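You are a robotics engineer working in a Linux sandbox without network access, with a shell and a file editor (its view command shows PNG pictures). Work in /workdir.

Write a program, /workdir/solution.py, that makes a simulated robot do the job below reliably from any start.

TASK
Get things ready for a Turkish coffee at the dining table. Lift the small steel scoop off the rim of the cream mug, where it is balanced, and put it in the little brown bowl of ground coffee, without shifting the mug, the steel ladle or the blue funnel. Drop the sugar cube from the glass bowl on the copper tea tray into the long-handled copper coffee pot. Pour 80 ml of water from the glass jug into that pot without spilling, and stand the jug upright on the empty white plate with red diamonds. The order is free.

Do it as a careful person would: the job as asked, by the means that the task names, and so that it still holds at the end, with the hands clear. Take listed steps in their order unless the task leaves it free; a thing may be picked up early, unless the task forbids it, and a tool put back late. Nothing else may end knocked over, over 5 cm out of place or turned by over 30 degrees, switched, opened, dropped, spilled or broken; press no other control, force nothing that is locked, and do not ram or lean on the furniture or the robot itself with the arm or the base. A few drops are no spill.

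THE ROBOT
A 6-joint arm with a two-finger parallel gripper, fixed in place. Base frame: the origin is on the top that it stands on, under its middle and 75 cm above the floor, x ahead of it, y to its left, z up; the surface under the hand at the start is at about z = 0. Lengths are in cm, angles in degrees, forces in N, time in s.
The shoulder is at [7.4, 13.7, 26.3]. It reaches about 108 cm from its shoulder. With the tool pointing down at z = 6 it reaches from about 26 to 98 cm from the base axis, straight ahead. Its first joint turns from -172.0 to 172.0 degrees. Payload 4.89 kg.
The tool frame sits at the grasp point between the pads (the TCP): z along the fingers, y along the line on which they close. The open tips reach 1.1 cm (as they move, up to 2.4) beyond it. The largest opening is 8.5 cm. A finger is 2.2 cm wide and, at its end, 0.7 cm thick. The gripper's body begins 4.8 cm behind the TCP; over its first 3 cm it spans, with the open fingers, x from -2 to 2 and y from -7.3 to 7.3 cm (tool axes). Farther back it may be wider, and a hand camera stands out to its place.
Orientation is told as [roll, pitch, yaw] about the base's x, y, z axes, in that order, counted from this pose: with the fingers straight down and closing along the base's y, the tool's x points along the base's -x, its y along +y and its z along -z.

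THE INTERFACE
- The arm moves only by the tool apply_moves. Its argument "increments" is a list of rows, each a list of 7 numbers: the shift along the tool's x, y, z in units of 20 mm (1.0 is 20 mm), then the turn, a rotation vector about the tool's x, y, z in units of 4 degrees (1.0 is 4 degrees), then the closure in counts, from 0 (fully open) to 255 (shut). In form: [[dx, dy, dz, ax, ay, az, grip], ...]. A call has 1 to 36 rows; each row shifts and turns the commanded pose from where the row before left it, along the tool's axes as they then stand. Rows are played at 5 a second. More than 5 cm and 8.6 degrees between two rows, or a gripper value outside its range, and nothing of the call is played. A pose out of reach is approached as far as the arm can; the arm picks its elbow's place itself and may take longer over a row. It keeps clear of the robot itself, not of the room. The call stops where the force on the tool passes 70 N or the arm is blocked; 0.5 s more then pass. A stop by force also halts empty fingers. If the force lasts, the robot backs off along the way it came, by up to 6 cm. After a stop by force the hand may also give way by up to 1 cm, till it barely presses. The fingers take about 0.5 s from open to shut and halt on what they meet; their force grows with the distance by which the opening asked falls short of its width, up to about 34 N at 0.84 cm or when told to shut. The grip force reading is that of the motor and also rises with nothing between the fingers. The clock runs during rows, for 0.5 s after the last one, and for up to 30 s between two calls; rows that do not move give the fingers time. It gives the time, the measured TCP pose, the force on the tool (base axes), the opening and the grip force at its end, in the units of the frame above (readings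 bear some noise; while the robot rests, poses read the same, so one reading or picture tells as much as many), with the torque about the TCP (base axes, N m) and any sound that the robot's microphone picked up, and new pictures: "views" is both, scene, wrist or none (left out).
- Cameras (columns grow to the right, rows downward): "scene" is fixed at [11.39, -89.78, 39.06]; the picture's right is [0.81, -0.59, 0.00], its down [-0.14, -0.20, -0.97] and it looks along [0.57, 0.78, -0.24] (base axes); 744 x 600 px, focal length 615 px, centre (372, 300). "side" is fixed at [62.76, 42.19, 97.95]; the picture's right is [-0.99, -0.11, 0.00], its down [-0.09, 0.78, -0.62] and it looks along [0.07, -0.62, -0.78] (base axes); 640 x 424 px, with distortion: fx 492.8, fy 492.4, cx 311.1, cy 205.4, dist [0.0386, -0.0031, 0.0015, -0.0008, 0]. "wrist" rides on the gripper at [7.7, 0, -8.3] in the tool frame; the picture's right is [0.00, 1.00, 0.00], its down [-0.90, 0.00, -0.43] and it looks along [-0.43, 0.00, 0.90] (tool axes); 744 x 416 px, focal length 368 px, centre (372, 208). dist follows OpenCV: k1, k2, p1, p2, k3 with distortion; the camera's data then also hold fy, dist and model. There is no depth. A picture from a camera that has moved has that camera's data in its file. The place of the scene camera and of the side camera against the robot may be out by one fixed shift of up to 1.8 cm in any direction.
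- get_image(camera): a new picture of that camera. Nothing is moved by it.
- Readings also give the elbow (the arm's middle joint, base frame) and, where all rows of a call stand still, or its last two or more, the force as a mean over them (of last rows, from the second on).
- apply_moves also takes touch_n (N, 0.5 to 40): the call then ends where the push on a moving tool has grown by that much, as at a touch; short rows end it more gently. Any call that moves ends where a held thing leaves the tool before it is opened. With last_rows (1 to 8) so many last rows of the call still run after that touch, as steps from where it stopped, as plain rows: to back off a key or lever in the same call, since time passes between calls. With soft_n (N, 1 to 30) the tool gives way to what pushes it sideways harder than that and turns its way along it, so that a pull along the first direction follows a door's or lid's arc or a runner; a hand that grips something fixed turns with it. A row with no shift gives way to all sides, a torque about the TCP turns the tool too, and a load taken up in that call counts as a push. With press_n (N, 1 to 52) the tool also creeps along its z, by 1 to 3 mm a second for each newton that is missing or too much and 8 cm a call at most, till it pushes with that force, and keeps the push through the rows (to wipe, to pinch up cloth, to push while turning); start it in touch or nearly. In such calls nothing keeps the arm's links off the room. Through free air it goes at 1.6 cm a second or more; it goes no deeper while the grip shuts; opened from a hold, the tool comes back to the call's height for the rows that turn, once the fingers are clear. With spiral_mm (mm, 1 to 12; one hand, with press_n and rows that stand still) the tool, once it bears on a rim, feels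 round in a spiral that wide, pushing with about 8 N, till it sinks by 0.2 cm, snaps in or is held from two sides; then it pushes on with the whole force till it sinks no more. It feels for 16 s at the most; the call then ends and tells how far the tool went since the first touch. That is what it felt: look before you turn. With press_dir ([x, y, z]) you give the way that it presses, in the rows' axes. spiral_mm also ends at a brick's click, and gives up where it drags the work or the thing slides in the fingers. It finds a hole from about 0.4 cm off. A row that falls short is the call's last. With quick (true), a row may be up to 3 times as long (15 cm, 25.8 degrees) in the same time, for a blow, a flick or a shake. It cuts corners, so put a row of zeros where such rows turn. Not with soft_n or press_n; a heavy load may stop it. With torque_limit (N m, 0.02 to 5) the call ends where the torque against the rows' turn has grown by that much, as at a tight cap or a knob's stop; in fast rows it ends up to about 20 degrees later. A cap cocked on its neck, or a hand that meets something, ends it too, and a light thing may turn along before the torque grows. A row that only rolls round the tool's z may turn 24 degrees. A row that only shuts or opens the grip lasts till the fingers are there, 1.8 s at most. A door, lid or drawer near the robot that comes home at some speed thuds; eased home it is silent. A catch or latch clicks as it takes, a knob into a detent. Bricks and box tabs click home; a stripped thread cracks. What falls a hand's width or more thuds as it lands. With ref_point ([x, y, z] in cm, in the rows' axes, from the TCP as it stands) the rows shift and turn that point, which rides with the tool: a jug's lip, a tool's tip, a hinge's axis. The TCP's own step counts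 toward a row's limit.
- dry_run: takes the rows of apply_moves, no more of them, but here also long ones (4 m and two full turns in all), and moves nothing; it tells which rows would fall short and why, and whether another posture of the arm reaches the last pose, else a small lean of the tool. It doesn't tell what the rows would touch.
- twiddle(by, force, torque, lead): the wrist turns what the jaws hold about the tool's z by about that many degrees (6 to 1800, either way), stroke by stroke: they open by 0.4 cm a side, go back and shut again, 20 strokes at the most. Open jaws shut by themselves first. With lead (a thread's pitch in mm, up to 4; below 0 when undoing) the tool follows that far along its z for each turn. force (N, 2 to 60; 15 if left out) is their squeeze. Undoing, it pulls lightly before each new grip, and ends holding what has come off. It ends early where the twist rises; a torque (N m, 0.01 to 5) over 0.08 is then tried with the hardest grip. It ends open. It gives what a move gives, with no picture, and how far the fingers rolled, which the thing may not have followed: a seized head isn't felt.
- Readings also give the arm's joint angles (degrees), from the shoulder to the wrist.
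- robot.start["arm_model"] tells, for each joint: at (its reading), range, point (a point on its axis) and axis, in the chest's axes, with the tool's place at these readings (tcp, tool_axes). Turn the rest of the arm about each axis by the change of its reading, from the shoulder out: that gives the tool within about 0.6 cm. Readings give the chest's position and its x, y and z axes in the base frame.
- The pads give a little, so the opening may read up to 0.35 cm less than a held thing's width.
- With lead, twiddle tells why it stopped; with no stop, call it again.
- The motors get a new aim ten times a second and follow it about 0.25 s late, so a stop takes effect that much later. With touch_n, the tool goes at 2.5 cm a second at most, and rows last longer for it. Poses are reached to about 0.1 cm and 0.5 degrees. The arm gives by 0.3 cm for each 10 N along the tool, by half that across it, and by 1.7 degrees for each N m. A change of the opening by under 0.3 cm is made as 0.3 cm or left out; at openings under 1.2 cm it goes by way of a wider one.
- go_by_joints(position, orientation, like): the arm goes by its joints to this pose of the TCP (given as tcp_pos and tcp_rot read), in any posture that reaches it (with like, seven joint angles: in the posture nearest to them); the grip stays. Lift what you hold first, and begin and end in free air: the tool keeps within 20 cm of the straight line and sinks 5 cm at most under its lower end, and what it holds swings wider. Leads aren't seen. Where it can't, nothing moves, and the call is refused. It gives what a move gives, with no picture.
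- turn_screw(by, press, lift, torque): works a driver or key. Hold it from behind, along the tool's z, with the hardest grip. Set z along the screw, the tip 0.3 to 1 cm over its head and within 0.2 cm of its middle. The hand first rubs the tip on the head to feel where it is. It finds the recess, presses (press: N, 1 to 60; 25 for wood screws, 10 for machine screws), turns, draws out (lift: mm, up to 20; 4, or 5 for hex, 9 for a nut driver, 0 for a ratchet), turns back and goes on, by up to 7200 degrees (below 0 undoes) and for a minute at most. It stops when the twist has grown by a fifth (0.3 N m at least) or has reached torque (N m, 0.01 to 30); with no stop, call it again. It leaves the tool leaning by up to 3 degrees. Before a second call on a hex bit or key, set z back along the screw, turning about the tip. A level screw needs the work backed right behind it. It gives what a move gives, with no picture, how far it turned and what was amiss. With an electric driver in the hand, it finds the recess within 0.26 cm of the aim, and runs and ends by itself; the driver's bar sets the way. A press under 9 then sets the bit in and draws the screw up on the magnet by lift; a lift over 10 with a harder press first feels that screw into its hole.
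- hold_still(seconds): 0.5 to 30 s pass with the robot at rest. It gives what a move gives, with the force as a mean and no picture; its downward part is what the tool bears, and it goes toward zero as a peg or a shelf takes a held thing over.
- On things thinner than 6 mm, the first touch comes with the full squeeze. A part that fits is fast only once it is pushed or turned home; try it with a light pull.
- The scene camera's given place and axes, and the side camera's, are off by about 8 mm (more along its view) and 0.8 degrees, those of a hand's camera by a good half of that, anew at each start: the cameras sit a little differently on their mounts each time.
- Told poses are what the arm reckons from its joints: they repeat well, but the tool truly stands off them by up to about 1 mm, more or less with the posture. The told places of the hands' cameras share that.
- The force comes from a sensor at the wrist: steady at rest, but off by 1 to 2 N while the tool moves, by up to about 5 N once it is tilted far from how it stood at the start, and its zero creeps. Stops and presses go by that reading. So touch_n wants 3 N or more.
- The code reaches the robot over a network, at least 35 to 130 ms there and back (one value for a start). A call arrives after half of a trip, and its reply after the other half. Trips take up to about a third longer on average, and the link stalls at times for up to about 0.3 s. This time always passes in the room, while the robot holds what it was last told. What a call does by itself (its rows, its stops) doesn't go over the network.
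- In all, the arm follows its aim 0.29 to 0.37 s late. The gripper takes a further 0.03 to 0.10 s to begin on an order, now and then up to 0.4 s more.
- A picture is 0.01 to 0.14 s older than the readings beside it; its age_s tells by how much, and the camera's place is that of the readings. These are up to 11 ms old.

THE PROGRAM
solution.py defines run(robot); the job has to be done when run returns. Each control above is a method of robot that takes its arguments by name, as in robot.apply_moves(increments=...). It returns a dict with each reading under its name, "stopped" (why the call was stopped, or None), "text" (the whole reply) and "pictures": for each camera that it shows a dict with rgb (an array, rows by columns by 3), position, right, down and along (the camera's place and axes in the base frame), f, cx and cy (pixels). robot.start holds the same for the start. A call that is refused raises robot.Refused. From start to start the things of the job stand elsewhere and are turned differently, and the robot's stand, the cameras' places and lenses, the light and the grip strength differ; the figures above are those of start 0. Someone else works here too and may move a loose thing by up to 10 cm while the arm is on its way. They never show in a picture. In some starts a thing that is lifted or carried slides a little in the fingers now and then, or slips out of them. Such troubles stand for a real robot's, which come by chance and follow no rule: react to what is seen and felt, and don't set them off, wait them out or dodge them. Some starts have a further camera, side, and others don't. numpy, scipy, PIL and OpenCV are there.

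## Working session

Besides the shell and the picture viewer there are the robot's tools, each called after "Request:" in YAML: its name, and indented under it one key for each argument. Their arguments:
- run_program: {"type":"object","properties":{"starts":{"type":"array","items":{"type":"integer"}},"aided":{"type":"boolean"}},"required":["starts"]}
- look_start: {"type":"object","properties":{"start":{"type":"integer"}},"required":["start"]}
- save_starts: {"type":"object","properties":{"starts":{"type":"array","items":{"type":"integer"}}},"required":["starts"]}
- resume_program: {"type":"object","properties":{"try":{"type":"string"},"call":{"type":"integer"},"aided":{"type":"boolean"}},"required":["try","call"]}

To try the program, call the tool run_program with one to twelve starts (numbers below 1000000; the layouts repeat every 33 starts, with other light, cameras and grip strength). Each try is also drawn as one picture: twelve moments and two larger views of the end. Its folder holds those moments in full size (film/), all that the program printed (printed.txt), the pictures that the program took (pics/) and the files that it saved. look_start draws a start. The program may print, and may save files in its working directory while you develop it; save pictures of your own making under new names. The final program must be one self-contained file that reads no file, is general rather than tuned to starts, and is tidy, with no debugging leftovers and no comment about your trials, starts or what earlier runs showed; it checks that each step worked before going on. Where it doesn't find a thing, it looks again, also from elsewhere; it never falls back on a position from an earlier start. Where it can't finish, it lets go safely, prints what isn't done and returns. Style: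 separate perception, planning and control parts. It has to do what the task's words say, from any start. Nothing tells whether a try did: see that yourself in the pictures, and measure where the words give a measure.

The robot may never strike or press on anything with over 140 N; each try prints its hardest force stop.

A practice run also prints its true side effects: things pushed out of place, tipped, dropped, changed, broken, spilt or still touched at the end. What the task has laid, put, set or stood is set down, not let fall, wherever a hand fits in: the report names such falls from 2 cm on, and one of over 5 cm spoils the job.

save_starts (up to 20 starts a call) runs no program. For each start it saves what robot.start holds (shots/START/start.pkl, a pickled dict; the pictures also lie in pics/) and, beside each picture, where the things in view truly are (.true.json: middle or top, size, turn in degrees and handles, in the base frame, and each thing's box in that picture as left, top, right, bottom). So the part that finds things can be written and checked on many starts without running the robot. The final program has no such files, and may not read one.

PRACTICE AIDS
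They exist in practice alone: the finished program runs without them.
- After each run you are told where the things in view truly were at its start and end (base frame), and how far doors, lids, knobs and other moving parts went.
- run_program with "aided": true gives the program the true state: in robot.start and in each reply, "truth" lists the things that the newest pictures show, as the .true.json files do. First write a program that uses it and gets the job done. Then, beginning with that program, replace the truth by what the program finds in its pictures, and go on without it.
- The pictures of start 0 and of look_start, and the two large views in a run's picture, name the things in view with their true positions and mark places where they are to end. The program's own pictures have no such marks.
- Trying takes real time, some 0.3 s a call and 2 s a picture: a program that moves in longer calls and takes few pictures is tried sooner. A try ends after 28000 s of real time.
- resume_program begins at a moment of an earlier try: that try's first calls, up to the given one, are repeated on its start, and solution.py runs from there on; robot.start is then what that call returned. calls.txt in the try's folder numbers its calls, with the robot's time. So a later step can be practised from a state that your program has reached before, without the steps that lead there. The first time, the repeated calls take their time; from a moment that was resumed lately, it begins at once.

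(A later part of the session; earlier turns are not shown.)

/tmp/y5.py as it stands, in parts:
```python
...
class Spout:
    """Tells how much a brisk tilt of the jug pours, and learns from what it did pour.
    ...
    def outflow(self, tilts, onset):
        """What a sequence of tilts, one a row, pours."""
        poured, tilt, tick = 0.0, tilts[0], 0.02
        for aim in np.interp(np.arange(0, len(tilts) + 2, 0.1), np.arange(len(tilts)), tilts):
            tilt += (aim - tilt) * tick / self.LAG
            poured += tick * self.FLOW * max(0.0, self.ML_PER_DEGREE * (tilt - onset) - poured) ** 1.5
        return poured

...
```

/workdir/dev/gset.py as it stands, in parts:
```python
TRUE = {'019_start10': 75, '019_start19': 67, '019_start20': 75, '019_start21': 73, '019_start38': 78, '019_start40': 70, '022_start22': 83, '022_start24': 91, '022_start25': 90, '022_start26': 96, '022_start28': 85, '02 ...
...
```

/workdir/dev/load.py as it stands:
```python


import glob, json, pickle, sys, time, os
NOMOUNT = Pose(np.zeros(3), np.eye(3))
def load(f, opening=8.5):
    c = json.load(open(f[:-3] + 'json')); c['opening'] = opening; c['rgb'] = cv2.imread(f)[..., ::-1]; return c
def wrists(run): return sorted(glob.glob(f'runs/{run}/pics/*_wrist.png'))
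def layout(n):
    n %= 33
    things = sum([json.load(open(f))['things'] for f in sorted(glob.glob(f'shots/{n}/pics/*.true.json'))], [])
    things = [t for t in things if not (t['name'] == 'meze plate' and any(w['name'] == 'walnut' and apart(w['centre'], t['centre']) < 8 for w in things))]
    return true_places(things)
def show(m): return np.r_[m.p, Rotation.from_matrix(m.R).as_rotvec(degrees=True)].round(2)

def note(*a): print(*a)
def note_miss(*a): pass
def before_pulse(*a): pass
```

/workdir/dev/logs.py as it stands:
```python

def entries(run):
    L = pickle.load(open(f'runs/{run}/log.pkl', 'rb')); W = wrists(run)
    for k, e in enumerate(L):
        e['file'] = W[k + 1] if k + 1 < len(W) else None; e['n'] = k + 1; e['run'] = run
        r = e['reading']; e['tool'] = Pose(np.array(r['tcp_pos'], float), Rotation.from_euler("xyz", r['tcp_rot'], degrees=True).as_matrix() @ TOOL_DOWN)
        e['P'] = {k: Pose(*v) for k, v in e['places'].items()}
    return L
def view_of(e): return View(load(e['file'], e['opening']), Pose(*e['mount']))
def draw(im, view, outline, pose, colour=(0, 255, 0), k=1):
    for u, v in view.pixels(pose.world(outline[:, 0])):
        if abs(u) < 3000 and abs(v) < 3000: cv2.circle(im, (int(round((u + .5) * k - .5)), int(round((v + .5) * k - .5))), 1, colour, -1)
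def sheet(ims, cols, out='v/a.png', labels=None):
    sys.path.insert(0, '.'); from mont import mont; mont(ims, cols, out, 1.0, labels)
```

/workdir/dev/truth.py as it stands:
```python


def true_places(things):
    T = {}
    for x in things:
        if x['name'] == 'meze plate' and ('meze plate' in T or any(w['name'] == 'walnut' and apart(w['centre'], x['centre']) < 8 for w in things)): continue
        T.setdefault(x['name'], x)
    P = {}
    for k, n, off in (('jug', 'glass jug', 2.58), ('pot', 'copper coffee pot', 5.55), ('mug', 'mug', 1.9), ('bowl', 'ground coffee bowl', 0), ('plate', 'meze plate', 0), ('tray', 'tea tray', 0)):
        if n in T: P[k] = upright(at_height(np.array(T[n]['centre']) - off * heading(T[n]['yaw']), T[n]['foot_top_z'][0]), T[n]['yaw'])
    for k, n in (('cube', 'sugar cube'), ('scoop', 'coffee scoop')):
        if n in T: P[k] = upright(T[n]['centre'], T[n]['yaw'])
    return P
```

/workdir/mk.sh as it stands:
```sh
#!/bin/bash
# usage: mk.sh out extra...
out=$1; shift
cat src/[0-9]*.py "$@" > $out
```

```bash
cd /workdir; cat src/20_view.py src/34_locate.py; cat dev/gset.py dev/empty.py dev/log.py; cat /tmp/x6.py
```

```text
# ======================================================================================================================
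# Perception
# ======================================================================================================================

def ramp(value, low, high):
    """0 at low, 1 at high, and flat beyond."""
    return np.clip((value - low) / (high - low), 0, 1)


def blurred(image, sigma):
    return cv2.GaussianBlur(image, (0, 0), sigma)


def grid(centre, reach, step):
    """A square of level points about a centre: rows along y, columns along x."""
    ticks = np.arange(-round(reach / step), round(reach / step) + 1) * step
    return np.stack(np.meshgrid(centre[0] + ticks, centre[1] + ticks), -1)


def lifted(points, z):
    return np.concatenate([points[..., :2], np.full(points.shape[:-1] + (1,), z)], -1)


class View:
    """A picture of the hand's camera, its colours and the camera's pose."""

    def __init__(self, picture, mount):
        axes = np.column_stack([picture[key] for key in ("right", "down", "along")])
        self.told = Pose(np.array(picture["position"], float), Rotation.from_matrix(axes).as_matrix())
        self.pose = self.told.then(mount)
        self.focal, self.centre = picture["f"], np.array([picture["cx"], picture["cy"]]) - 0.5
        self.logs = np.log(blurred(np.asarray(picture["rgb"], np.float32), 0.6) + 8)
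        rows, columns = np.indices(self.logs.shape[:2])
        down, aside = (rows - self.centre[1]) / self.focal, np.abs(columns - self.centre[0]) / self.focal
        under_tip, outward = down - 0.04 - 0.01 * picture["opening"], aside + 0.05 - 0.044 * picture["opening"]
        fingers = (under_tip > 0) & (outward > 0) & (outward < 0.27 + 0.8 * under_tip)
        self.clear = (~fingers).astype(np.float32)

        slope = (cv2.Sobel(self.logs, cv2.CV_32F, 1, 0) + 1j * cv2.Sobel(self.logs, cv2.CV_32F, 0, 1)) / 8
        edges = (slope ** 2).sum(2) / (cv2.dilate((np.abs(slope) ** 2).sum(2), np.ones((3, 3))) + 0.004)
        self.edges = np.dstack([edges.real, edges.imag])

        light = self.logs.mean(2)
        pale = np.ptp(self.logs, axis=2) < 0.35
        white = np.median(self.logs[pale & (light >= np.percentile(light[pale], 80))], axis=0)
        red, green, blue = np.moveaxis(self.logs - white, 2, 0)
        self.light, self.warmth = (red + green + blue) / 3, red - blue
        self.redness, self.yellowness = red - green, green - blue

    def pixels(self, points):
        local = self.pose.local(points)
        return local[..., :2] / np.maximum(local[..., 2:], 1e-3) * self.focal + self.centre

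    def hit(self, pixels, z):
        """Where the rays of these pixels meet the level z."""
        rays = lifted((pixels - self.centre) / self.focal, 1.0) @ self.pose.R.T
        return self.pose.p + rays * (z - self.pose.p[2]) / rays[..., 2:]

    def sample(self, image, points):
        """The image's values at a two-dimensional array of points; 0 outside of the picture."""
        at = np.clip(self.pixels(points), -9, 9999).astype(np.float32)
        return cv2.remap(np.asarray(image, np.float32), at, None, cv2.INTER_LINEAR)

    def sees(self, points):
        return self.sample(self.clear, points) > 0.99

    def through(self, clear):
        """The same view with another part of it counted as clear."""
        other = copy(self)
        other.clear = clear
        return other


def table_matches(views, step=0.15, half=18, search=20):
    """Pairs of pixels (view, pixel, other view, pixel) that show the same patch of the table."""
    points = lifted(grid(np.mean([view.hit(view.centre, 0) for view in views], axis=0), 60, step), 0.0)
    maps = []
    for view in views:
        top = view.sample(view.light, points)
        seen = cv2.erode(view.sees(points).astype(np.uint8), np.ones((2 * half + 8,) * 2), borderValue=0)
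        maps.append((blurred(top, 1.0) - blurred(top, 6.0), seen))
    matches = []
    for i, (first, seen) in enumerate(maps):
        for j, (second, also_seen) in enumerate(maps[:i]):
            for row, column in np.argwhere((seen & also_seen)[::24, ::24]) * 24:
                patch, window = (cv2.getRectSubPix(image, (2 * size + 1,) * 2, (float(column), float(row)))
                                 for image, size in ((first, half), (second, half + search)))
                if patch.std() < 0.04:
                    continue
                likeness = cv2.matchTemplate(window, patch, cv2.TM_CCOEFF_NORMED)
                if likeness[1:-1, 1:-1].max() >= max(0.75, likeness.max()):
                    shift = np.r_[(summit(likeness) - search) * step, 0]
                    matches.append([i, *views[i].pixels(points[row, column]),
                                    j, *views[j].pixels(points[row, column] + shift)])
    return np.array(matches).reshape(-1, 6)


def summit(scores):
    """Column and row of the highest score, between the samples."""
    row, column = np.unravel_index(np.argmax(scores), scores.shape)
    return np.array([crest(scores[row], column), crest(scores[:, column], row)])


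def crest(values, index):
    if not 0 < index < len(values) - 1:
        return float(index)
    before, at, after = values[index - 1:index + 2]
    return index + 0.5 * (before - after) / min(before - 2 * at + after, -1e-12)


def calibrate_mount(views):
    """The small error of the camera's told pose, found by making the views agree on the table's pattern."""
    def remount(x):
        mount = Pose(x[:3], Rotation.from_rotvec(x[3:], degrees=True).as_matrix())
        for view in views:
            view.pose = view.told.then(mount)
        return mount

    def misfit(x):
        remount(x)
        spots = np.zeros((2, len(matches), 3))
        for side, half in enumerate((matches[:, :3], matches[:, 3:])):
            for k, view in enumerate(views):
                spots[side, half[:, 0] == k] = view.hit(half[half[:, 0] == k, 1:], 0.05)
        gaps = (spots[0] - spots[1])[:, :2].ravel() / noise
        return np.r_[np.sign(gaps) * np.sqrt(np.log1p(gaps ** 2)), x / 0.6]

    error = np.zeros(6)
    for noises in ((0.4, 0.12), (0.04,)):
        matches = table_matches(views)
        for noise in noises:
            error = least_squares(misfit, error, bounds=(-2.5, 2.5), x_scale=0.1).x
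    return remount(error)


def square(side, z=0.0, spacing=0.2):
    return strokes(side / np.sqrt(2) * heading(45.0 + 90 * np.arange(5)) + z * UP, spacing)


JUG_HANDLE_OUTLINE = np.vstack([bar((5.4, 14.6), (10, 14.1), 0.3), bar((5.4, 14.6), (10, 14.1), 0.9),
                                bar((10, 13.5), (9.6, 7), 0.8)])
OUTLINES = {
    "jug": np.vstack([circle(4.85, JUG_HEIGHT), circle(4.6, JUG_HEIGHT)]),
    "pot": circle(3.52, POT_HEIGHT),
    "plate": np.vstack([circle(8.55, PLATE_HEIGHT), circle(8.03, 2.3), circle(7.77, 2.2)]),
    "bowl": circle(BOWL_RIM, BOWL_HEIGHT),
    "tray": circle(TRAY_RIM, TRAY_HEIGHT),
    "cube": square(CUBE_SIDE),
    "scoop": np.vstack([circle(SCOOP_CUP_RIM, 0, SCOOP_CUP, 32), bar((-2.2, 0), (SCOOP_END, 0), SCOOP_HANDLE),
                        strokes([(SCOOP_END, -0.45, 0), (SCOOP_END, 0.45, 0)], 0.15)]),
}


def yawed(yaws):
    return Rotation.from_euler("z", np.reshape(yaws, (-1, 1)), degrees=True).as_matrix()


def sightings(name, views, near, reach, step=0.15):
    """The likeliest (evidence, foot) pairs for a round thing within reach of a point."""
    points = lifted(grid(near, reach + 15, step), near[2])
    scores = round_thing_map(name, views, points, step) * (np.linalg.norm(points - near, axis=2) < reach)
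    return peaks(scores, points, 4, 3.0)


def jug_handle(views, foot):
    yaws = np.arange(0, 360, 1.0)
    scores = outline_scores(views, JUG_HANDLE_OUTLINE, np.tile(foot, (360, 1)), yawed(yaws), 1.5)
    return scores.max(), yaws[scores.argmax()]


def pot_handle(views, foot):
    yaws, along = np.arange(0, 360, 1.0), np.arange(4.5, 14.5, 0.25)[:, None]
    points = foot + along * heading(yaws)[:, None] + (7.8 + 0.15 * along) * UP
    scores = np.mean([view.sample(brass(view), points) for view in views], axis=(0, 2))
    scores = gaussian_filter1d(scores, 2, mode="wrap")
    return scores.max(), yaws[scores.argmax()]


def locate_round(name, views, near, reach):
    """The pose of a round thing within reach of a point, or None."""
    evidence, foot = sightings(name, views, near, reach)[0]
    if evidence < 0.3:
        return None
    foot = fit_outline(views, OUTLINES[name], upright(foot), [0.15, 0.15, 0, 0, 0, 0])[1].p
    evidence, yaw = {"jug": jug_handle, "pot": pot_handle}.get(name, lambda *_: (1.0, 0.0))(views, foot)
    return upright(foot, yaw) if evidence > 0.09 else None


def scoop_about(views, foot, rest):
    """Score and pose of the scoop that best fits a way of resting, turned any way about this place."""
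    feet, yaws = lifted(grid(foot, 0.6, 0.3), 0).reshape(-1, 3), np.arange(0, 360, 3.0)
    places = (feet[:, None] + yawed(yaws) @ rest.p).reshape(-1, 3)
    axes = np.tile(yawed(yaws) @ rest.R, (len(feet), 1, 1))
    k = np.argmax(outline_scores(views, OUTLINES["scoop"], places, axes, 2.0))
    tilt = 1.0 if len(views) > 1 else 0.0
    return fit_outline(views, OUTLINES["scoop"], Pose(places[k], axes[k]), [0.2, 0.2, 0.2 * tilt, 0, tilt, 1.5])


def locate_scoop(views, near, reach):
    """The pose of the scoop within reach of a point, on the mug or else on the table, or None."""
    for name, rest, least in (("mug", SCOOP_ON_MUG, 0.35), ("cup", SCOOP_ON_TABLE, 0.4)):
        feet = sightings(name, views, at_height(near, 0), reach + rest.p[0])
        score, pose = max((scoop_about(views, foot, rest) for _, foot in feet), key=lambda fit: fit[0])
        if score > least:
            return pose
    return None


def best_square(views, near, reach, shade=None, step=0.1):
    """Score and pose of the best fit for the cube's top within reach of a point, of a given shade if need be."""
    points, view = lifted(grid(near, reach + 2, step), near[2]), views[0]
    scores = square_map(view, points, CUBE_SIDE, step) * (np.linalg.norm(points - near, axis=2) < reach)
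    if shade:
        scores *= ramp(ring_mean(view, shade(view), points, 0, 0.7, step), 0.6, 0.9)
    yaws, doubt, fits = np.arange(0, 90, 3.0), [0.1, 0.1, 0.4 if len(views) > 1 else 0, 0, 0, 3], []
    for _, top in peaks(scores, points, 3, 1.5):
        yaw = yaws[np.argmax(outline_scores([view], OUTLINES["cube"], np.tile(top, (30, 1)), yawed(yaws), 2.0))]
        fits.append(fit_outline(views, OUTLINES["cube"], upright(top, yaw), doubt))
    return max(fits, key=lambda fit: fit[0])


def locate_cube(views, near, reach):
    """The pose of the sugar cube within reach of a point, or None."""
    score, pose = best_square(views, at_height(near, CUBE_TOP), reach, white)
    return pose if score > 0.43 else None


def cube_in_pot(view, pot):
    """Whether a view from above shows the cube on the pot's floor."""
    return best_square([view], at_height(pot.p, CUBE_HEIGHT), POT_INSIDE)[0] > 0.4


def locate(name, views, near, reach):
    if name == "scoop":
        return locate_scoop(views, near, reach)
    return locate_cube(views, near, reach) if name == "cube" else locate_round(name, views, near, reach)


def in_sight(view, outline, pose):
    return outline[view.sees(pose.world(outline[:, :1]))[:, 0]]


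def confirm(name, view, pose):
    """The thing's pose, refined in a view from close by; None if it isn't there any more."""
    outline = in_sight(view, OUTLINES[name], pose)
    if len(outline) < 0.15 * len(OUTLINES[name]):
        return None
    turning = 1.5 if name in ("cube", "scoop") else 0
    score, found = fit_outline([view], outline, pose, [0.2, 0.2, 0, 0, 0, turning])
    ends = np.array_split(outline[np.argsort(outline[:, 0, 0])], 3)[::2] if name == "scoop" else []
    scores = [score] + [outline_scores([view], end, found.p[None], found.R[None])[0] for end in ends]
    return found if min(scores) > {"jug": 0.24, "cube": 0.4}.get(name, 0.3) and apart(found.p, pose.p) < 0.8 else None


def scoop_in_bowl(view, scoop, bowl):
    """Whether the scoop lies about as it was laid, with its cup in the bowl."""
    score, found = fit_outline([view], OUTLINES["scoop"], scoop, [0.5, 0.5, 0.2, 0, 3, 5])
    return score > 0.25 and apart(found.world([SCOOP_CUP, 0, 0]), bowl.p) < BOWL_RIM - SCOOP_CUP_RIM


def slid(slide, lean):
    """Where a jug that has slid down and tipped in the fingers lies in the frame that it had before."""
    R = turn([0, 1, 0], -lean)
    return Pose(JUG_PINCH - R @ (JUG_PINCH + slide * UP), R)


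def silhouette(view, jug):
    """The strokes that bound the jug's body in a view."""
    rings = np.vstack([circle(radius, z, count=160) for radius, z in JUG_PROFILE])
    return rings[cv2.convexHull(view.pixels(jug.world(rings[:, 0])).astype(np.float32), returnPoints=False).ravel()]


def past_jug(view, jug):
    """The view without the part that the jug in the hand covers."""
    corners = view.pixels(jug.world(silhouette(view, jug)[:, 0])).astype(np.int32)
    return view.through(cv2.erode(cv2.fillConvexPoly(view.clear.copy(), corners, 0), np.ones((15, 15))))


def jug_slide(view, jug, least):
    """How far the held jug has slid (no less than the least) and tipped from where it was gripped, or None.

    Its rim, next to the camera, tells the slide. The outline of its foot tells when it has tipped much.
    """
    view, pads, fits = view.through(np.ones_like(view.clear)), jug.world(JUG_PINCH), []
    rim = np.vstack([circle(radius, JUG_HEIGHT, count=160) for radius in (4.87, 4.63)])
    for low, high, leans in ((-0.6, 0.6, [0]), (0.6, 1.8, [1.5]), (1.8, 6.5, range(2, 17, 2))):
        if high <= least:
            continue
        guesses = [jug.then(slid(slide, lean)) for slide in np.arange(max(low, least), high, 0.06) for lean in leans]
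        places, axes = np.array([guess.p for guess in guesses]), np.array([guess.R for guess in guesses])
        guess = guesses[np.argmax(outline_scores([view], rim, places, axes, 1.0, least=0.12))]
        body, pivot = silhouette(view, guess), guess.local(pads)
        outline = np.vstack([in_sight(view, rim, guess), body[body[:, 0, 2] < 6]])
        score, found = fit_outline([view], outline - pivot, Pose(pads, guess.R), [0.15, 0.15, 0.2, 1.2, 2, 0])
        slide = pivot[2] + found.local(pads)[2] - JUG_PINCH[2] + 0.1
        lean = -turn_between(jug.R, found.R)[1]
        if score > 0.22 and slide > least - 0.3 and abs(lean - np.mean(leans)) < 5 + np.ptp(leans) / 2:
            fits.append((score, slide, lean if slide > 1.5 else 1.3 * slide))
    return max(fits)[1:] if fits else None

TRUE = {'019_start10': 75, '019_start19': 67, '019_start20': 75, '019_start21': 73, '019_start38': 78, '019_start40': 70, '022_start22': 83, '022_start24': 91, '022_start25': 90, '022_start26': 96, '022_start28': 85, '022_start30': 86}
def peeks(run):
    """The last peek of each gauging."""
    L = entries(run); return L, [e for k, e in enumerate(L) if 'peek' in e['tag'] and 'pour_water' in e['tag'] + 'pour_water' * ('gauge' in e['tag']) and 'peek' not in L[k + 1]['tag']]


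def empty_pot(a, pl, pot, yaw):
    kin = a.kin; inward = unit(at_height(kin.base - pot, 0)); best = None
    for da in (50, -50):
        for sg in (1, -1):
            d = heading(yaw + da); G = Pose(at_height(pot + 3.0 * d, 7.6), tool_axes(-UP, sg * d))
            for r in (60, 50, 70):
                for az in range(0, 360, 20):
                    H = Pose(np.array([r - 15, 40 if pot[1] < -30 else -60, 42.0]), turn(UP, az) @ G.R); ax = np.cross(turn(UP, az) @ d, UP)
                    c = pl.strain([Pose(H.p, turn(ax, t) @ H.R) for t in range(0, 131, 10)]) + pl.strain([G, G.shifted(10 * UP)], ['pot']) + abs(wrap(az)) / 50
                    if best is None or c < best[0]: best = c, G, H, ax
    c, G, H, ax = best
    a.grip(2.6); a.move(pl.route(a.posture, kin.joints(G.shifted(10 * UP)), 26), BRISK); a.straight(G, GENTLE); a.grip(SHUT); a.straight(G.shifted(12 * UP), GENTLE)
    a.move(pl.route(a.posture, kin.joints(H), 20), STEADY)
    a.move(lambda t: Pose(H.p, turn(ax, 130 * t) @ H.R), GENTLE); a.robot.hold_still(seconds=12); print('emptied', c, H.p, a.width)
def AFTER(job):
    if job.water > 20 and int(abs(job.arm.robot.start['tcp_pos'][0]) * 100) % EVERY == 0:
        pot = job.places['pot']; empty_pot(job.arm, job.planner, pot.p, pot.yaw)
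EVERY = 2


import pickle, sys, time, traceback
LOG = []; NOTES = open('notes.txt', 'w')
CLOCK = [0.0]; LAST = {}; JOB = []
def note(*a):
    print(f'{CLOCK[0]:.0f}', *a, file=NOTES, flush=True)
def callers(): return '/'.join(f.name for f in traceback.extract_stack() if f.name not in ('run', 'attempt', 'view', 'callers', 'picture', '<listcomp>', '<module>', '_picture'))[-70:]
def watch(things, t):
    for x in things or []:
        if 'centre' not in x or 'size' not in x or x['name'] in ('walnut', 'tea glass', 'tea saucer', 'tea spoon', 'meze plate'): continue
        key = x['name']; old = LAST.get(key); held = JOB[0].hold.name if JOB[0].hold else '-'
        if old and apart(old[0], x['centre']) > 0.8 and not (held in key and key != 'ground coffee bowl'): note('MOVED', key, old, '->', x['centre'], 'tcp', JOB[0].arm.reading['tcp_pos'])
        LAST[key] = (x['centre'], t)
def _picture(self):
    r = self.robot.get_image(camera='wrist'); pic = dict(r['pictures']['wrist'], opening=self.width); CLOCK[0] = r.get('t', self.reading['t']); job = JOB[0]
    watch(r.get('truth'), CLOCK[0])
    LOG.append(dict(tag=callers(), opening=self.width, truth=r.get('truth'), reading={k: v for k, v in self.reading.items() if k not in ('pictures', 'truth', 'text')},
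                    mount=(job.scout.mount.p, job.scout.mount.R), places={k: (v.p, v.R) for k, v in job.places.items()},
                    hold=job.hold and (job.hold.name, job.hold.pinch.p, job.hold.pinch.R, job.hold.handle)))
    note('pic', len(LOG), LOG[-1]['tag'].split('Job')[-1][-50:], self.width)
    if job.hold and r.get('truth'):
        t = [x for x in r['truth'] if x['name'] in ('glass jug', 'coffee scoop', 'sugar cube') and job.hold.name in x['name']]
        if t: note('   true in tool', self.pose.local(t[0]['centre']).round(2), 'tilt', t[0]['tilt'], 'F', self.reading['contact_force'])
    pickle.dump(LOG, open('log.pkl', 'wb'))
    return pic
Arm.picture = _picture
def spy(name, text):
    f = globals()[name]
    def g(*a, **k):
        r = f(*a, **k); t = text(r, *a)
        if t: note(t)
        return r
    globals()[name] = g
FIT = [0]
spy('fit_outline', lambda r, *a: FIT.__setitem__(0, round(r[0], 2)))
spy('confirm', lambda r, name, v, p: f'confirm {name} {FIT[0]} {r and p.local(r.p).round(2)}')
spy('jug_slide', lambda r, *a: f'slide {r and np.round(r, 2)}')
spy('water_line', lambda r, *a: f'line {np.round(r, 3)}')
spy('cube_in_pot', lambda r, *a: f'cube in pot {r}')
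spy('scoop_in_bowl', lambda r, *a: f'scoop in bowl {r} {FIT[0]}')
_find = Scout.find
def find(self, name):
    p = _find(self, name); T = true_places(LOG[-1]['truth'] or [])
    note('found', name, p.p.round(2), round(p.yaw), *(['err', (p.p - T[name].p).round(2), round(wrap(p.yaw - T[name].yaw, 90))] if name in T else []))
    return p
Scout.find = find
_spout = Spout.__init__
def spout(self, level): _spout(self, level); note('level', round(level, 3), 'onset', round(self.onset, 2))
Spout.__init__ = spout
_let_go = Job.let_go
def let_go(self):
    note('TROUBLE', repr(sys.exc_info()[1]), self.arm.reading['tcp_pos'], self.arm.width, self.arm.reading['contact_force'])
    if not isinstance(sys.exc_info()[1], Trouble): note(traceback.format_exc())
    self.arm.robot.get_image(camera='scene'); self.arm.picture(); _let_go(self)
Job.let_go = let_go
_play = Arm.play
def play(arm, poses, **k):
    try: return _play(arm, poses, **k)
    finally:
        if arm.reading['t'] > 900: raise Late
        if JOB[0].hold and abs(arm.width - LAST.get('w', 0)) > 0.03: note('width', arm.width, arm.reading['tcp_pos'], arm.reading['t'])
        LAST['w'] = arm.width
        CLOCK[0] = arm.reading['t']; d = np.linalg.norm(arm.pose.p - poses[-1].p); a = np.linalg.norm(turn_between(arm.pose.R, poses[-1].R))
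        if arm.reading['stopped'] and 'changed by as much' not in str(arm.reading['stopped']) or (not arm.reading['stopped'] and (d > 0.5 or a > 2)): note('miss', round(d, 2), round(a, 1), arm.reading['stopped'], arm.reading['tcp_pos'], callers()[-40:])
        if 'heard' in arm.reading['text'] or 'sound' in arm.reading['text']: note('SOUND', [l for l in arm.reading['text'].splitlines() if 'heard' in l or 'sound' in l])
Arm.play = play
_learn = Spout.learn
def learn(self, tilts, poured):
    o = self.onset; _learn(self, tilts, poured); note('POURED', round(poured, 1), 'of', round(self.outflow(tilts, o), 1), 'onset', round(o, 2), '-> was', round(self.onset - poured / self.ML_PER_DEGREE, 2), 'tilts', tilts.round(2).tolist())
Spout.learn = learn
def run(robot):
    JOB.append(Job(robot)); watch(robot.start.get('truth'), 0); t0 = time.process_time()
    try: JOB[0].run(); note('cpu', round(time.process_time() - t0)); AFTER(JOB[0])
    except Late: print('dev: too late')
class Late(BaseException): pass
def AFTER(job): pass
D = pickle.load(open('/tmp/gauge.pkl', 'rb')); ml = np.array([d['ml'] for d in D], float); H = np.arange(-1.0, 4.0, 0.02)
def wall(v, f, im, half=45): return v.sample(im, f + 3.9 * heading(bearing(f - v.pose.p) + np.linspace(-half, half, 61)) + H[:, None, None] * UP)
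def step(prof, lo, hi, sig, sign=1, order=1):
    r = sign * gaussian_filter1d(prof, sig / .02, order=order); r[(H < lo) | (H > hi)] = -9; return H[0] + .02 * crest(r, int(np.argmax(r)))
def report(name, x):
    x = np.array(x); b, a = np.polyfit(ml, x, 1); res = (x - a - b * ml) / b
    print(f'{name:28s} at80 {a + 80 * b:.3f} ml/cm {1 / b:5.0f} sd {res.std(ddof=2):4.1f}', res.round().astype(int))
for key in ('peek', 'side'):
    F = {}
    for d in D:
        (va, pa), (vb, pb) = d[key][0], d[key][-1]; fa, fb = pot_foot(va, pa), pot_foot(vb, pb)
        W = lambda im: (wall(vb, fb, im(vb)) - wall(va, fa, im(va))).mean(1)
        w, l, r = W(lambda v: v.warmth), W(lambda v: v.light), W(lambda v: v.logs[..., 0]); wb = wall(vb, fb, vb.warmth).mean(1); lb = wall(vb, fb, vb.light).mean(1); la = wall(va, fa, va.light).mean(1); wa = wall(va, fa, va.warmth).mean(1)
        f = {'warm .15': step(w, 1.2, 2.8, .15), 'warm .3': step(w, 1.2, 2.8, .3), 'warm .05': step(w, 1.2, 2.8, .05), 'warm raw': step(wb, 1.2, 2.8, .15), 'light': step(l, 1.4, 2.8, .12), 'red': step(r, 1.4, 2.8, .12), 'light trough': step(l, 1.1, 2.3, .2, 1, 2), 'warm trough': step(w, 1.1, 2.3, .2, 1, 2)}
        fl = step(l, -.5, .8, .12, -1); fw = step(wb, -.5, 1, .15, 1, 2); fe = step(la, -.5, 1, .15, 1); dirn = unit(at_height(fb - vb.pose.p, 0)); t = np.tan(np.radians(31 if key == 'peek' else 25))
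        for n in ('warm .15', 'light', 'red'):
            f[n + ' - floorL'] = f[n] - fl; f[n + ' - floorW'] = f[n] - fw; f[n + ' - floorE'] = f[n] - fe; f[n + ' outline'] = f[n] + (fb - pb.p) @ dirn / t
        for n, x in f.items(): F.setdefault(n, []).append(x)
    for n, x in F.items(): report(key + ' ' + n, x)
```

```bash
cd /workdir; ls runs | tr '\n' ' '; echo; for r in 019_start10 019_start19 019_start20 019_start21 019_start38 019_start40 022_start22 022_start24 022_start25 022_start26 022_start28 022_start30; do echo == $r; grep -E "line|POURED|level|slide|TROUBLE" runs/$r/notes.txt | cut -c1-170 | awk '!/slide \[-?0\.[0-2]/' | head -24; done
```

```text
003_start0 004_start0 005_start0 006_start0 007_start0 008_start1 008_start23 008_start27 008_start29 008_start5 008_start9 009_start0 010_start0 010_start5 011_start0 012_start0 012_start1 012_start23 012_start9 013_start0 014_start1 015_start1 016_start9 017_start13 017_start16 017_start2 017_start27 017_start29 017_start3 017_start4 017_start7 018_start10 018_start11 018_start12 018_start14 018_start38 018_start40 018_start46 018_start56 018_start6 018_start60 018_start62 018_start8 019_start10 019_start15 019_start17 019_start18 019_start19 019_start20 019_start21 019_start38 019_start40 019_start56 019_start62 019_start8 020_start23 020_start29 020_start4 020_start9 021_start1 021_start27 021_start9 022_start22 022_start24 022_start25 022_start26 022_start28 022_start30 023_start26 
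== 019_start10
95 level 6.825 onset 66.61
120 slide 0.49 -0.04 lean -0.9
120 slide 0.29 2.53 lean -1.0
120 slide 0.29 3.06 lean -1.6
129 slide 0.43 0.08 lean -0.7
129 slide 0.3 2.62 lean -2.4
129 slide 0.29 2.64 lean -2.4
129 before pulse: believed tilt 60.0 true 59 slide 0.0 0.0 tilts [60.23, 61.73, 65.23, 69.23, 71.23, 71.23, 71.23, 71.23, 71.23, 71.23, 68.73, 64.23, 59.73, 57.23] onset 
142 pot level 1.289 0.17
142 POURED 57.8 onset 66.61 -> was 66.09
142 slide 0.49 0.07 lean -1.2
142 slide 0.28 2.57 lean -1.3
142 slide 0.28 2.87 lean -1.3
151 slide 0.42 0.02 lean -1.8
151 slide 0.29 2.36 lean 0.0
151 slide 0.29 2.6 lean -2.3
151 before pulse: believed tilt 62.2 true 61 slide 0.0 0.0 tilts [62.04, 63.54, 67.04, 71.04, 73.04, 73.04, 70.54, 66.04, 61.54, 59.04] onset 68.46
163 pot level 1.658 0.166
163 POURED 17.6 onset 68.46 -> was 68.98
163 slide 0.48 0.07 lean -1.2
163 slide 0.3 2.91 lean -1.5
163 slide 0.28 2.66 lean -1.0
172 slide 0.41 0.05 lean -1.9
172 slide 0.3 2.4 lean -0.0
== 019_start19
99 level 7.049 onset 65.9
126 slide 0.5 -0.02 lean -1.0
126 slide 0.32 2.63 lean -1.5
126 slide 0.32 2.5 lean -1.6
135 slide 0.45 -0.15 lean -2.2
135 slide 0.28 2.64 lean -1.5
135 slide 0.27 2.73 lean -4.5
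135 before pulse: believed tilt 59.3 true 59 slide 0.0 0.0 tilts [59.52, 61.02, 64.52, 68.52, 70.52, 70.52, 70.52, 70.52, 70.52, 70.52, 68.02, 63.52, 59.02, 56.52] onset 
147 pot level 1.477 0.15
147 POURED 66.7 onset 65.9 -> was 64.83
147 slide 0.5 -0.07 lean -1.2
147 slide 0.29 2.39 lean -1.6
147 slide 0.3 2.4 lean -1.6
156 slide 0.46 -0.2 lean -2.1
156 slide 0.29 2.87 lean -0.9
156 slide 0.26 2.38 lean -2.8
156 before pulse: believed tilt 60.8 true 60 slide 0.0 0.0 tilts [61.17, 62.67, 66.17, 70.17, 72.17, 69.67, 65.17, 60.67, 58.17] onset 67.58
167 pot level 1.701 0.162
167 POURED 10.7 onset 67.58 -> was 67.97
167 slide 0.5 -0.04 lean -1.1
167 slide 0.3 2.59 lean -1.3
167 slide 0.29 2.53 lean -1.4
177 slide 0.5 0.21 lean -0.5
177 slide 0.35 2.62 lean -1.0
== 019_start20
100 level 8.115 onset 62.54
131 slide 0.49 0.18 lean -0.6
131 slide 0.48 0.18 lean -0.6
131 slide 0.25 2.23 lean -2.7
140 slide 0.5 0.18 lean -0.8
140 slide 0.5 0.17 lean -0.8
140 slide 0.23 3.58 lean -1.1
140 before pulse: believed tilt 55.8 true 55 slide 0.0 0.0 tilts [56.16, 57.66, 61.16, 65.16, 67.16, 67.16, 67.16, 67.16, 67.16, 67.16, 64.66, 60.16, 55.66, 53.16] onset 
152 pot level 1.469 0.136
152 POURED 66.4 onset 62.54 -> was 61.49
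152 slide 0.47 0.14 lean -0.6
152 slide 0.48 0.14 lean -0.6
152 slide 0.28 1.41 lean -0.3
161 slide 0.49 0.06 lean -0.9
161 slide 0.3 1.04 lean -0.6
161 slide 0.2 2.85 lean -1.5
161 before pulse: believed tilt 57.5 true 57 slide 0.0 0.0 tilts [57.87, 59.37, 62.87, 66.87, 68.87, 66.37, 61.87, 57.37, 54.87] onset 64.23
173 pot level 1.833 0.127
173 POURED 17.4 onset 64.23 -> was 63.72
173 slide 0.45 -0.07 lean -1.6
173 slide 0.43 0.28 lean -0.6
173 slide 0.22 2.08 lean -2.9
183 slide 0.5 0.04 lean -1.0
183 slide 0.26 3.75 lean 0.8
== 019_start21
96 level 6.734 onset 66.89
123 slide 0.52 -0.1 lean -0.9
123 slide 0.28 2.82 lean -0.4
123 slide 0.27 1.7 lean -0.4
132 slide 0.49 -0.05 lean -0.9
132 slide 0.26 3.67 lean -1.4
132 slide 0.24 2.62 lean -2.2
132 before pulse: believed tilt 60.0 true 59 slide 0.0 0.0 tilts [60.51, 62.01, 65.51, 69.51, 71.51, 71.51, 71.51, 71.51, 71.51, 71.51, 69.01, 64.51, 60.01, 57.51] onset 
145 pot level 1.399 0.19
145 POURED 63.0 onset 66.89 -> was 66.05
145 slide 0.51 -0.06 lean -0.9
145 slide 0.27 2.63 lean -0.8
145 slide 0.28 2.02 lean -0.7
155 slide 0.45 -0.11 lean -1.2
155 slide 0.27 2.68 lean -0.1
155 slide 0.23 2.36 lean -1.1
155 before pulse: believed tilt 61.6 true 61 slide 0.0 0.0 tilts [61.62, 63.12, 66.62, 70.62, 72.62, 72.62, 70.12, 65.62, 61.12, 58.62] onset 68.64
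166 pot level 1.646 0.169
166 POURED 11.8 onset 68.64 -> was 69.31
166 slide 0.51 -0.06 lean -0.9
166 slide 0.28 3.14 lean -1.4
166 slide 0.27 2.19 lean -1.5
176 slide 0.45 -0.16 lean -0.7
176 slide 0.27 3.0 lean -0.8
== 019_start38
94 level 8.322 onset 61.89
120 slide 0.45 0.35 lean -0.5
120 slide 0.45 0.49 lean -0.4
120 slide 0.26 3.72 lean -1.1
128 slide 0.46 0.73 lean -0.0
128 slide 0.46 0.73 lean -0.0
128 slide 0.24 2.61 lean 0.2
128 before pulse: believed tilt 54.94 true 54 slide 0.49 0.6 tilts [55.51, 57.01, 60.51, 64.51, 66.51, 66.51, 66.51, 66.51, 66.51, 66.51, 64.01, 59.51, 55.01, 52.51] onse
140 pot level 1.519 0.159
140 POURED 68.7 onset 61.89 -> was 60.7
140 slide 0.43 0.49 lean -1.1
140 slide 0.43 0.48 lean -1.1
140 slide 0.25 3.35 lean -0.5
148 slide 0.46 0.65 lean -0.9
148 slide 0.46 0.66 lean -0.9
148 slide 0.27 2.48 lean -0.6
148 before pulse: believed tilt 56.74 true 56 slide 0.49 0.6 tilts [56.82, 58.32, 61.82, 65.82, 67.82, 65.32, 60.82, 56.32, 53.82] onset 63.53
159 pot level 1.764 0.143
159 POURED 11.7 onset 63.53 -> was 63.46
159 slide 0.43 0.71 lean 0.0
159 slide 0.43 0.59 lean -0.3
159 slide 0.25 3.4 lean -0.3
169 slide 0.42 0.27 lean -2.3
169 slide 0.45 0.89 lean -0.1
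== 019_start40
101 level 7.431 onset 64.7
134 slide 0.47 0.75 lean -0.2
134 slide 0.47 0.78 lean -0.1
134 slide 0.26 2.22 lean 0.1
144 slide 0.44 0.56 lean -0.6
144 slide 0.45 0.56 lean -0.6
144 slide 0.26 2.54 lean -0.2
144 before pulse: believed tilt 57.67 true 57 slide 0.75 1.0 tilts [58.32, 59.82, 63.32, 67.32, 69.32, 69.32, 69.32, 69.32, 69.32, 69.32, 66.82, 62.32, 57.82, 55.32] onse
156 pot level 1.358 0.176
156 POURED 61.1 onset 64.7 -> was 63.97
156 slide 0.46 0.76 lean -0.1
156 slide 0.45 0.77 lean 0.0
156 slide 0.25 2.8 lean 0.2
166 slide 0.42 0.9 lean 0.1
166 slide 0.43 0.9 lean -0.1
166 slide 0.42 0.93 lean 0.1
166 before pulse: believed tilt 59.37 true 59 slide 0.75 1.0 tilts [59.7, 61.2, 64.7, 68.7, 70.7, 70.7, 68.2, 63.7, 59.2, 56.7] onset 66.49
178 pot level 1.693 0.171
178 POURED 16.0 onset 66.49 -> was 66.84
178 slide 0.48 1.19 lean 0.5
178 slide 0.46 1.13 lean 0.4
178 slide 0.24 2.77 lean 1.0
187 slide 0.46 0.76 lean -2.1
187 slide 0.44 0.7 lean -2.1
== 022_start22
78 line [7.373 0.216]
78 line [7.177 0.158]
78 level 7.275 onset 64.68
84 TROUBLE Trouble('the jug is no longer where it was') [70.23, 13.33, 20.8] 3.51 [-0.3, -0.2, 0.2]
123 slide [0.35 0.45]
145 line [1.455 0.155]
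145 POURED 59.0 of 49.6 onset 64.68 -> was 64.09 tilts [58.3, 59.8, 63.3, 67.3, 69.3, 69.3, 69.3, 69.3, 69.3, 69.3, 66.8, 62.3, 57.8, 55.3]
145 slide [0.57 0.74]
153 slide [0.39 0.51]
164 line [1.673 0.155]
164 POURED 10.4 of 21.0 onset 66.52 -> was 67.85 tilts [59.96, 61.46, 64.96, 68.96, 70.96, 70.96, 68.46, 63.96, 59.46, 56.96]
164 slide [1.21 1.57]
164 TROUBLE Trouble('the jug has slid too far in the fingers to pour from it') [67.74, -51.51, 26.46] 0.44 [0.2, 0.6, -8.5]
164 slide [1.21 1.57]
175 slide [1.18 1.54]
223 line [1.72  0.165]
223 slide [0.59 0.77]
231 slide [0.44 0.58]
242 line [1.853 0.155]
242 POURED 6.4 of 8.3 onset 68.28 -> was 68.66 tilts [61.08, 62.58, 66.08, 70.08, 72.08, 69.58, 65.08, 60.58, 58.08]
242 slide [0.55 0.71]
249 slide [1.61 2.18]
261 slide [2.35 6.2 ]
303 TROUBLE Trouble('the cube is no longer where it was') [46.91, -43.14, 10.46] 2.96 [-0.2, 0.4, 0.2]
== 022_start24
84 line [7.866 0.214]
84 line [7.985 0.161]
84 level 7.926 onset 62.47
87 TROUBLE Trouble('the jug is no longer where it was') [78.56, -6.15, 20.79] 3.58 [0.0, 0.5, -0.4]
150 line [1.384 0.175]
150 POURED 55.6 of 49.6 onset 62.47 -> was 62.09 tilts [56.09, 57.59, 61.09, 65.09, 67.09, 67.09, 67.09, 67.09, 67.09, 67.09, 64.59, 60.09, 55.59, 53.09]
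169 line [1.657 0.197]
169 POURED 13.0 of 24.4 onset 64.38 -> was 65.59 tilts [57.41, 58.91, 62.41, 66.41, 68.41, 68.41, 68.41, 65.91, 61.41, 56.91, 54.41]
188 line [1.903 0.172]
188 POURED 11.7 of 11.3 onset 66.13 -> was 66.07 tilts [59.43, 60.93, 64.43, 68.43, 70.43, 67.93, 63.43, 58.93, 56.43]
208 slide [0. 0.]
250 TROUBLE Trouble('the cube is no longer where it was') [48.11, -32.74, 10.71] 2.94 [-0.2, 0.2, -0.4]
424 TROUBLE Trouble('the scoop is no longer where it was') [96.0, -12.02, 19.09] 3.04 [-0.6, 0.0, -0.7]
== 022_start25
75 line [6.785 0.237]
75 line [6.788 0.186]
75 level 6.786 onset 66.35
79 TROUBLE Trouble('the jug is no longer where it was') [76.75, 1.94, 20.81] 3.52 [-0.1, -0.1, -0.6]
113 slide [1.53 1.9 ]
113 TROUBLE Trouble('the jug has slid too far in the fingers to pour from it') [68.44, -51.28, 25.83] 0.44 [0.1, 0.3, -9.2]
113 slide [1.62 1.84]
123 slide [1.23 1.6 ]
190 line [3.775 0.033]
190 slide [0.52 0.68]
198 slide [0.93 1.21]
210 line [1.235 0.171]
210 POURED 48.5 of 49.6 onset 66.35 -> was 66.42 tilts [59.97, 61.47, 64.97, 68.97, 70.97, 70.97, 70.97, 70.97, 70.97, 70.97, 68.47, 63.97, 59.47, 56.97]
210 slide [0.86 1.12]
218 slide [1.15 1.49]
230 line [1.75  0.199]
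230 POURED 24.6 of 31.5 onset 68.41 -> was 69.05 tilts [62.1, 63.6, 67.1, 71.1, 73.1, 73.1, 73.1, 70.6, 66.1, 61.6, 59.1]
230 slide [1.17 1.52]
238 slide [1.16 1.51]
248 line [2.032 0.181]
248 POURED 13.5 of 6.9 onset 70.06 -> was 68.97 tilts [62.59, 64.09, 67.59, 71.59, 73.59, 71.09, 66.59, 62.09, 59.59]
248 slide [1.26 1.64]
257 slide [1.55 1.62]
270 slide [1.6  2.14]
== 022_start26
81 line [6.883 0.168]
81 line [6.994 0.189]
81 level 6.939 onset 65.83
87 TROUBLE Trouble('the jug is no longer where it was') [69.87, -10.76, 20.78] 3.51 [-1.3, 0.1, 0.1]
145 line [1.051 0.178]
145 POURED 39.7 of 49.6 onset 65.83 -> was 66.49 tilts [59.45, 60.95, 64.45, 68.45, 70.45, 70.45, 70.45, 70.45, 70.45, 70.45, 67.95, 63.45, 58.95, 56.45]
164 line [1.666 0.231]
164 POURED 29.4 of 40.3 onset 68.12 -> was 68.94 tilts [61.47, 62.97, 66.47, 70.47, 72.47, 72.47, 72.47, 72.47, 72.47, 69.97, 65.47, 60.97, 58.47]
173 slide [0.34 0.44]
183 line [1.952 0.179]
183 POURED 13.7 of 10.9 onset 70.15 -> was 69.74 tilts [63.39, 64.89, 68.39, 72.39, 74.39, 71.89, 67.39, 62.89, 60.39]
251 TROUBLE Trouble('the cube is no longer where it was') [42.27, -38.43, 10.48] 2.96 [-0.7, 0.3, 0.0]
361 TROUBLE Trouble('the scoop is no longer where it was') [94.16, -22.71, 19.15] 3.0 [-1.2, -0.8, -0.3]
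== 022_start28
76 line [7.515 0.135]
76 line [7.536 0.18 ]
76 level 7.525 onset 63.83
79 TROUBLE Trouble('the jug is no longer where it was') [73.38, -9.64, 20.81] 3.56 [0.1, -0.5, 0.3]
140 line [1.52  0.165]
140 POURED 62.1 of 49.6 onset 63.83 -> was 63.04 tilts [57.45, 58.95, 62.45, 66.45, 68.45, 68.45, 68.45, 68.45, 68.45, 68.45, 65.95, 61.45, 56.95, 54.45]
140 slide [0.59 0.77]
149 slide [0.85 1.1 ]
159 line [1.818 0.161]
159 POURED 14.2 of 17.9 onset 65.6 -> was 66.05 tilts [58.69, 60.19, 63.69, 67.69, 69.69, 69.69, 67.19, 62.69, 58.19, 55.69]
159 slide [1.01 1.31]
167 slide [0.83 1.07]
178 line [1.911 0.169]
178 POURED 4.4 of 3.7 onset 66.64 -> was 66.44 tilts [58.44, 59.94, 63.44, 67.44, 69.44, 66.94, 62.44, 57.94, 55.44]
178 slide [0.92 1.19]
186 slide [0.75 0.98]
198 slide [0.78 1.02]
239 TROUBLE Trouble('the cube is no longer where it was') [39.73, -32.61, 10.54] 2.92 [0.1, -0.1, 0.8]
279 TROUBLE Trouble('the load has slipped in the fingers or out of them') [58.93, -47.25, 18.78] 1.16 [0.1, 0.5, 0.9]
372 TROUBLE Trouble('the scoop is no longer where it was') [97.44, -27.14, 19.08] 3.04 [-0.5, 0.1, -0.1]
== 022_start30
91 line [7.382 0.19 ]
91 line [7.359 0.183]
91 level 7.371 onset 64.36
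101 TROUBLE Trouble('the jug is no longer where it was') [84.41, 7.48, 20.82] 3.51 [-1.0, -0.3, -0.1]
160 line [1.333 0.153]
160 POURED 53.2 of 49.6 onset 64.36 -> was 64.13 tilts [57.98, 59.48, 62.98, 66.98, 68.98, 68.98, 68.98, 68.98, 68.98, 68.98, 66.48, 61.98, 57.48, 54.98]
179 line [1.751 0.136]
179 POURED 20.0 of 26.8 onset 66.32 -> was 66.99 tilts [59.58, 61.08, 64.58, 68.58, 70.58, 70.58, 70.58, 68.08, 63.58, 59.08, 56.58]
187 slide [-0. -0.]
197 line [2.024 0.16 ]
197 POURED 13.0 of 6.8 onset 67.81 -> was 66.77 tilts [60.33, 61.83, 65.33, 69.33, 71.33, 68.83, 64.33, 59.83, 57.33]
258 TROUBLE Trouble('the cube is no longer where it was') [51.25, -46.55, 10.57] 2.96 [-0.4, 0.1, -0.4]
344 TROUBLE Trouble('the scoop is no longer where it was') [92.64, -18.74, 19.13] 3.04 [-0.3, -0.2, 0.0]
```

```bash
cd /workdir; grep -rl "mean force" runs/*/printed.txt runs/*/notes.txt 2>/dev/null | head; ls dev; grep -l "hold_still" dev/*.py
```

```text
runs/003_start0/printed.txt
runs/006_start0/printed.txt
runs/011_start0/printed.txt
base0.py
cal0.py
crop.py
d1.py
drop.py
dry.py
e1.py
e10.py
e11.py
e2.py
e3.py
e4.py
e5.py
e6.py
e7.py
e8.py
e9.py
ed.py
empty.py
fake.py
film.py
fix.npy
gset.py
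load.py
log.py
logs.py
m1.py
mont.py
mount_008_start1.pkl
mount_008_start23.pkl
mount_008_start27.pkl
mount_008_start29.pkl
mount_008_start5.pkl
mount_008_start9.pkl
mount_012_start1.pkl
mount_012_start23.pkl
mount_012_start9.pkl
p1.py
probe.py
spoil.py
state.py
tmp_arm.py
truth.py
vol.py
dev/e1.py
dev/e2.py
dev/e3.py
dev/e4.py
dev/e5.py
dev/e6.py
dev/empty.py
dev/fake.py
```

```bash
cd /workdir; cat > /tmp/x7.py <<'EOF'
import re
R = {}
for run, ml in TRUE.items():
    T = open(f'runs/{run}/notes.txt').read().splitlines()
    tilts = [np.array(eval(re.search(r'tilts (\[.*?\])', l).group(1))) for l in T if 'tilts [' in l]
    lev = float([l for l in T if ' level ' in l and 'onset' in l][0].split()[2])
    if run.startswith('019'): lv = [float(l.split()[3]) for l in T if 'pot level' in l]
    else:
        lv = [float(T[k - 1].split('[')[1].split()[0]) for k, l in enumerate(T) if 'POURED' in l]
    R[run] = dict(tilts=tilts, level=lev, lv=lv, ml=ml)
pickle.dump(R, open('/tmp/pulses.pkl', 'wb'))
def series(sp, tilts, o):
    V = [0]
    for t in tilts: V.append(V[-1] + sp.outflow(t, o + V[-1] / sp.ML_PER_DEGREE))
    return np.array(V[1:])
for flow, mpd in ((0.054, 24.3), (0.03, 24.3), (0.1, 24.3), (0.054, 20)):
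    sp = Spout(7.3); sp.FLOW = flow; sp.ML_PER_DEGREE = mpd; pts = []
    print('flow', flow, mpd)
    for run, d in R.items():
        o = brentq(lambda o: series(sp, d['tilts'], o)[-1] - d['ml'], 55, 72); V = series(sp, d['tilts'], o)
        if flow == 0.054 and mpd == 24.3: print(run, d['level'], 'onset', round(o, 2), 'res', round(o - (64.6 - 3.4 * (d['level'] - 7.3)), 2), V.round(1), d['lv'])
        pts += [(v, l, k) for k, (v, l) in enumerate(zip(V, d['lv']))]
    P = np.array(pts); c = np.polyfit(P[:, 1], P[:, 0], 2); res = P[:, 0] - np.polyval(c, P[:, 1])
    print(c.round(2), 'sd', res.std().round(2), 'first', res[P[:, 2] == 0].std().round(2), res[P[:, 2] == 0].mean().round(2), [round(np.polyval(c, x), 1) for x in (1.0, 1.2, 1.4, 1.6, 1.8, 2.0)])
    if flow == 0.054 and mpd == 24.3: print(res.round(0))
EOF
./mk.sh /tmp/y7.py dev/truth.py dev/load.py dev/logs.py dev/gset.py /tmp/x7.py && python3 /tmp/y7.py; grep -h "mean force" runs/011_start0/printed.txt | head -5 | cut -c1-400
```

```text
flow 0.054 24.3
019_start10 6.825 onset 66.64 res 0.43 [49.1 69.5 75. ] [1.289, 1.658, 1.782]
019_start19 7.049 onset 65.54 res 0.08 [55.3 67. ] [1.477, 1.701]
019_start20 8.115 onset 61.76 res -0.07 [62. 75.] [1.469, 1.833]
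019_start21 6.734 onset 66.77 res 0.25 [51.5 66.4 73. ] [1.399, 1.646, 1.746]
019_start38 8.322 onset 60.81 res -0.32 [66.9 78. ] [1.519, 1.764]
019_start40 7.431 onset 64.51 res 0.35 [52.6 70. ] [1.358, 1.693]
022_start22 7.275 onset 64.63 res -0.06 [50.5 69.8 83. ] [1.455, 1.673, 1.853]
022_start24 7.926 onset 62.35 res -0.12 [51.4 74.8 91. ] [1.384, 1.657, 1.903]
022_start25 6.786 onset 66.36 res 0.01 [49.5 81.2 90. ] [1.235, 1.75, 2.032]
022_start26 6.939 onset 66.37 res 0.54 [41.5 82.5 96. ] [1.051, 1.666, 1.952]
022_start28 7.525 onset 63.04 res -0.8 [62.2 80.1 85. ] [1.52, 1.818, 1.911]
022_start30 7.371 onset 64.27 res -0.09 [51.  77.2 86. ] [1.333, 1.751, 2.024]
[11.62 20.46  4.04] sd 4.37 first 3.57 -0.69 [np.float64(36.1), np.float64(45.3), np.float64(55.5), np.float64(66.5), np.float64(78.5), np.float64(91.5)]
[-1. -0. -2. -4. -5.  3. -6. -4. -3. -2.  5.  2. -1. -2. -8. -1.  1. -3.
  5.  6.  2.  6. -4.  3. 12.  8.  0.  0. -1. -1.  2. -7.]
flow 0.03 24.3
[19.17 -1.09 17.5 ] sd 4.44 first 3.65 -0.99 [np.float64(35.6), np.float64(43.8), np.float64(53.5), np.float64(64.8), np.float64(77.6), np.float64(92.0)]
flow 0.1 24.3
[  3.58  43.98 -11.35] sd 4.48 first 3.74 -0.37 [np.float64(36.2), np.float64(46.6), np.float64(57.2), np.float64(68.2), np.float64(79.4), np.float64(90.9)]
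flow 0.054 20
[17.59 -2.06 25.3 ] sd 4.52 first 3.42 -0.81 [np.float64(40.8), np.float64(48.2), np.float64(56.9), np.float64(67.0), np.float64(78.6), np.float64(91.5)]
['stopped', 'text', 't', 'tcp_pos', 'tcp_rot', 'contact_force', 'mean force', 'moment', 'gripper_width', 'grasp_force', 'joint angles', 'elbow', "joints allow a turn about the tool's z of", 'chest position', 'chest axes', 'truth', 'pictures', 'arm_model']
mean force: [-0.2, -0.57, 0.92]
```

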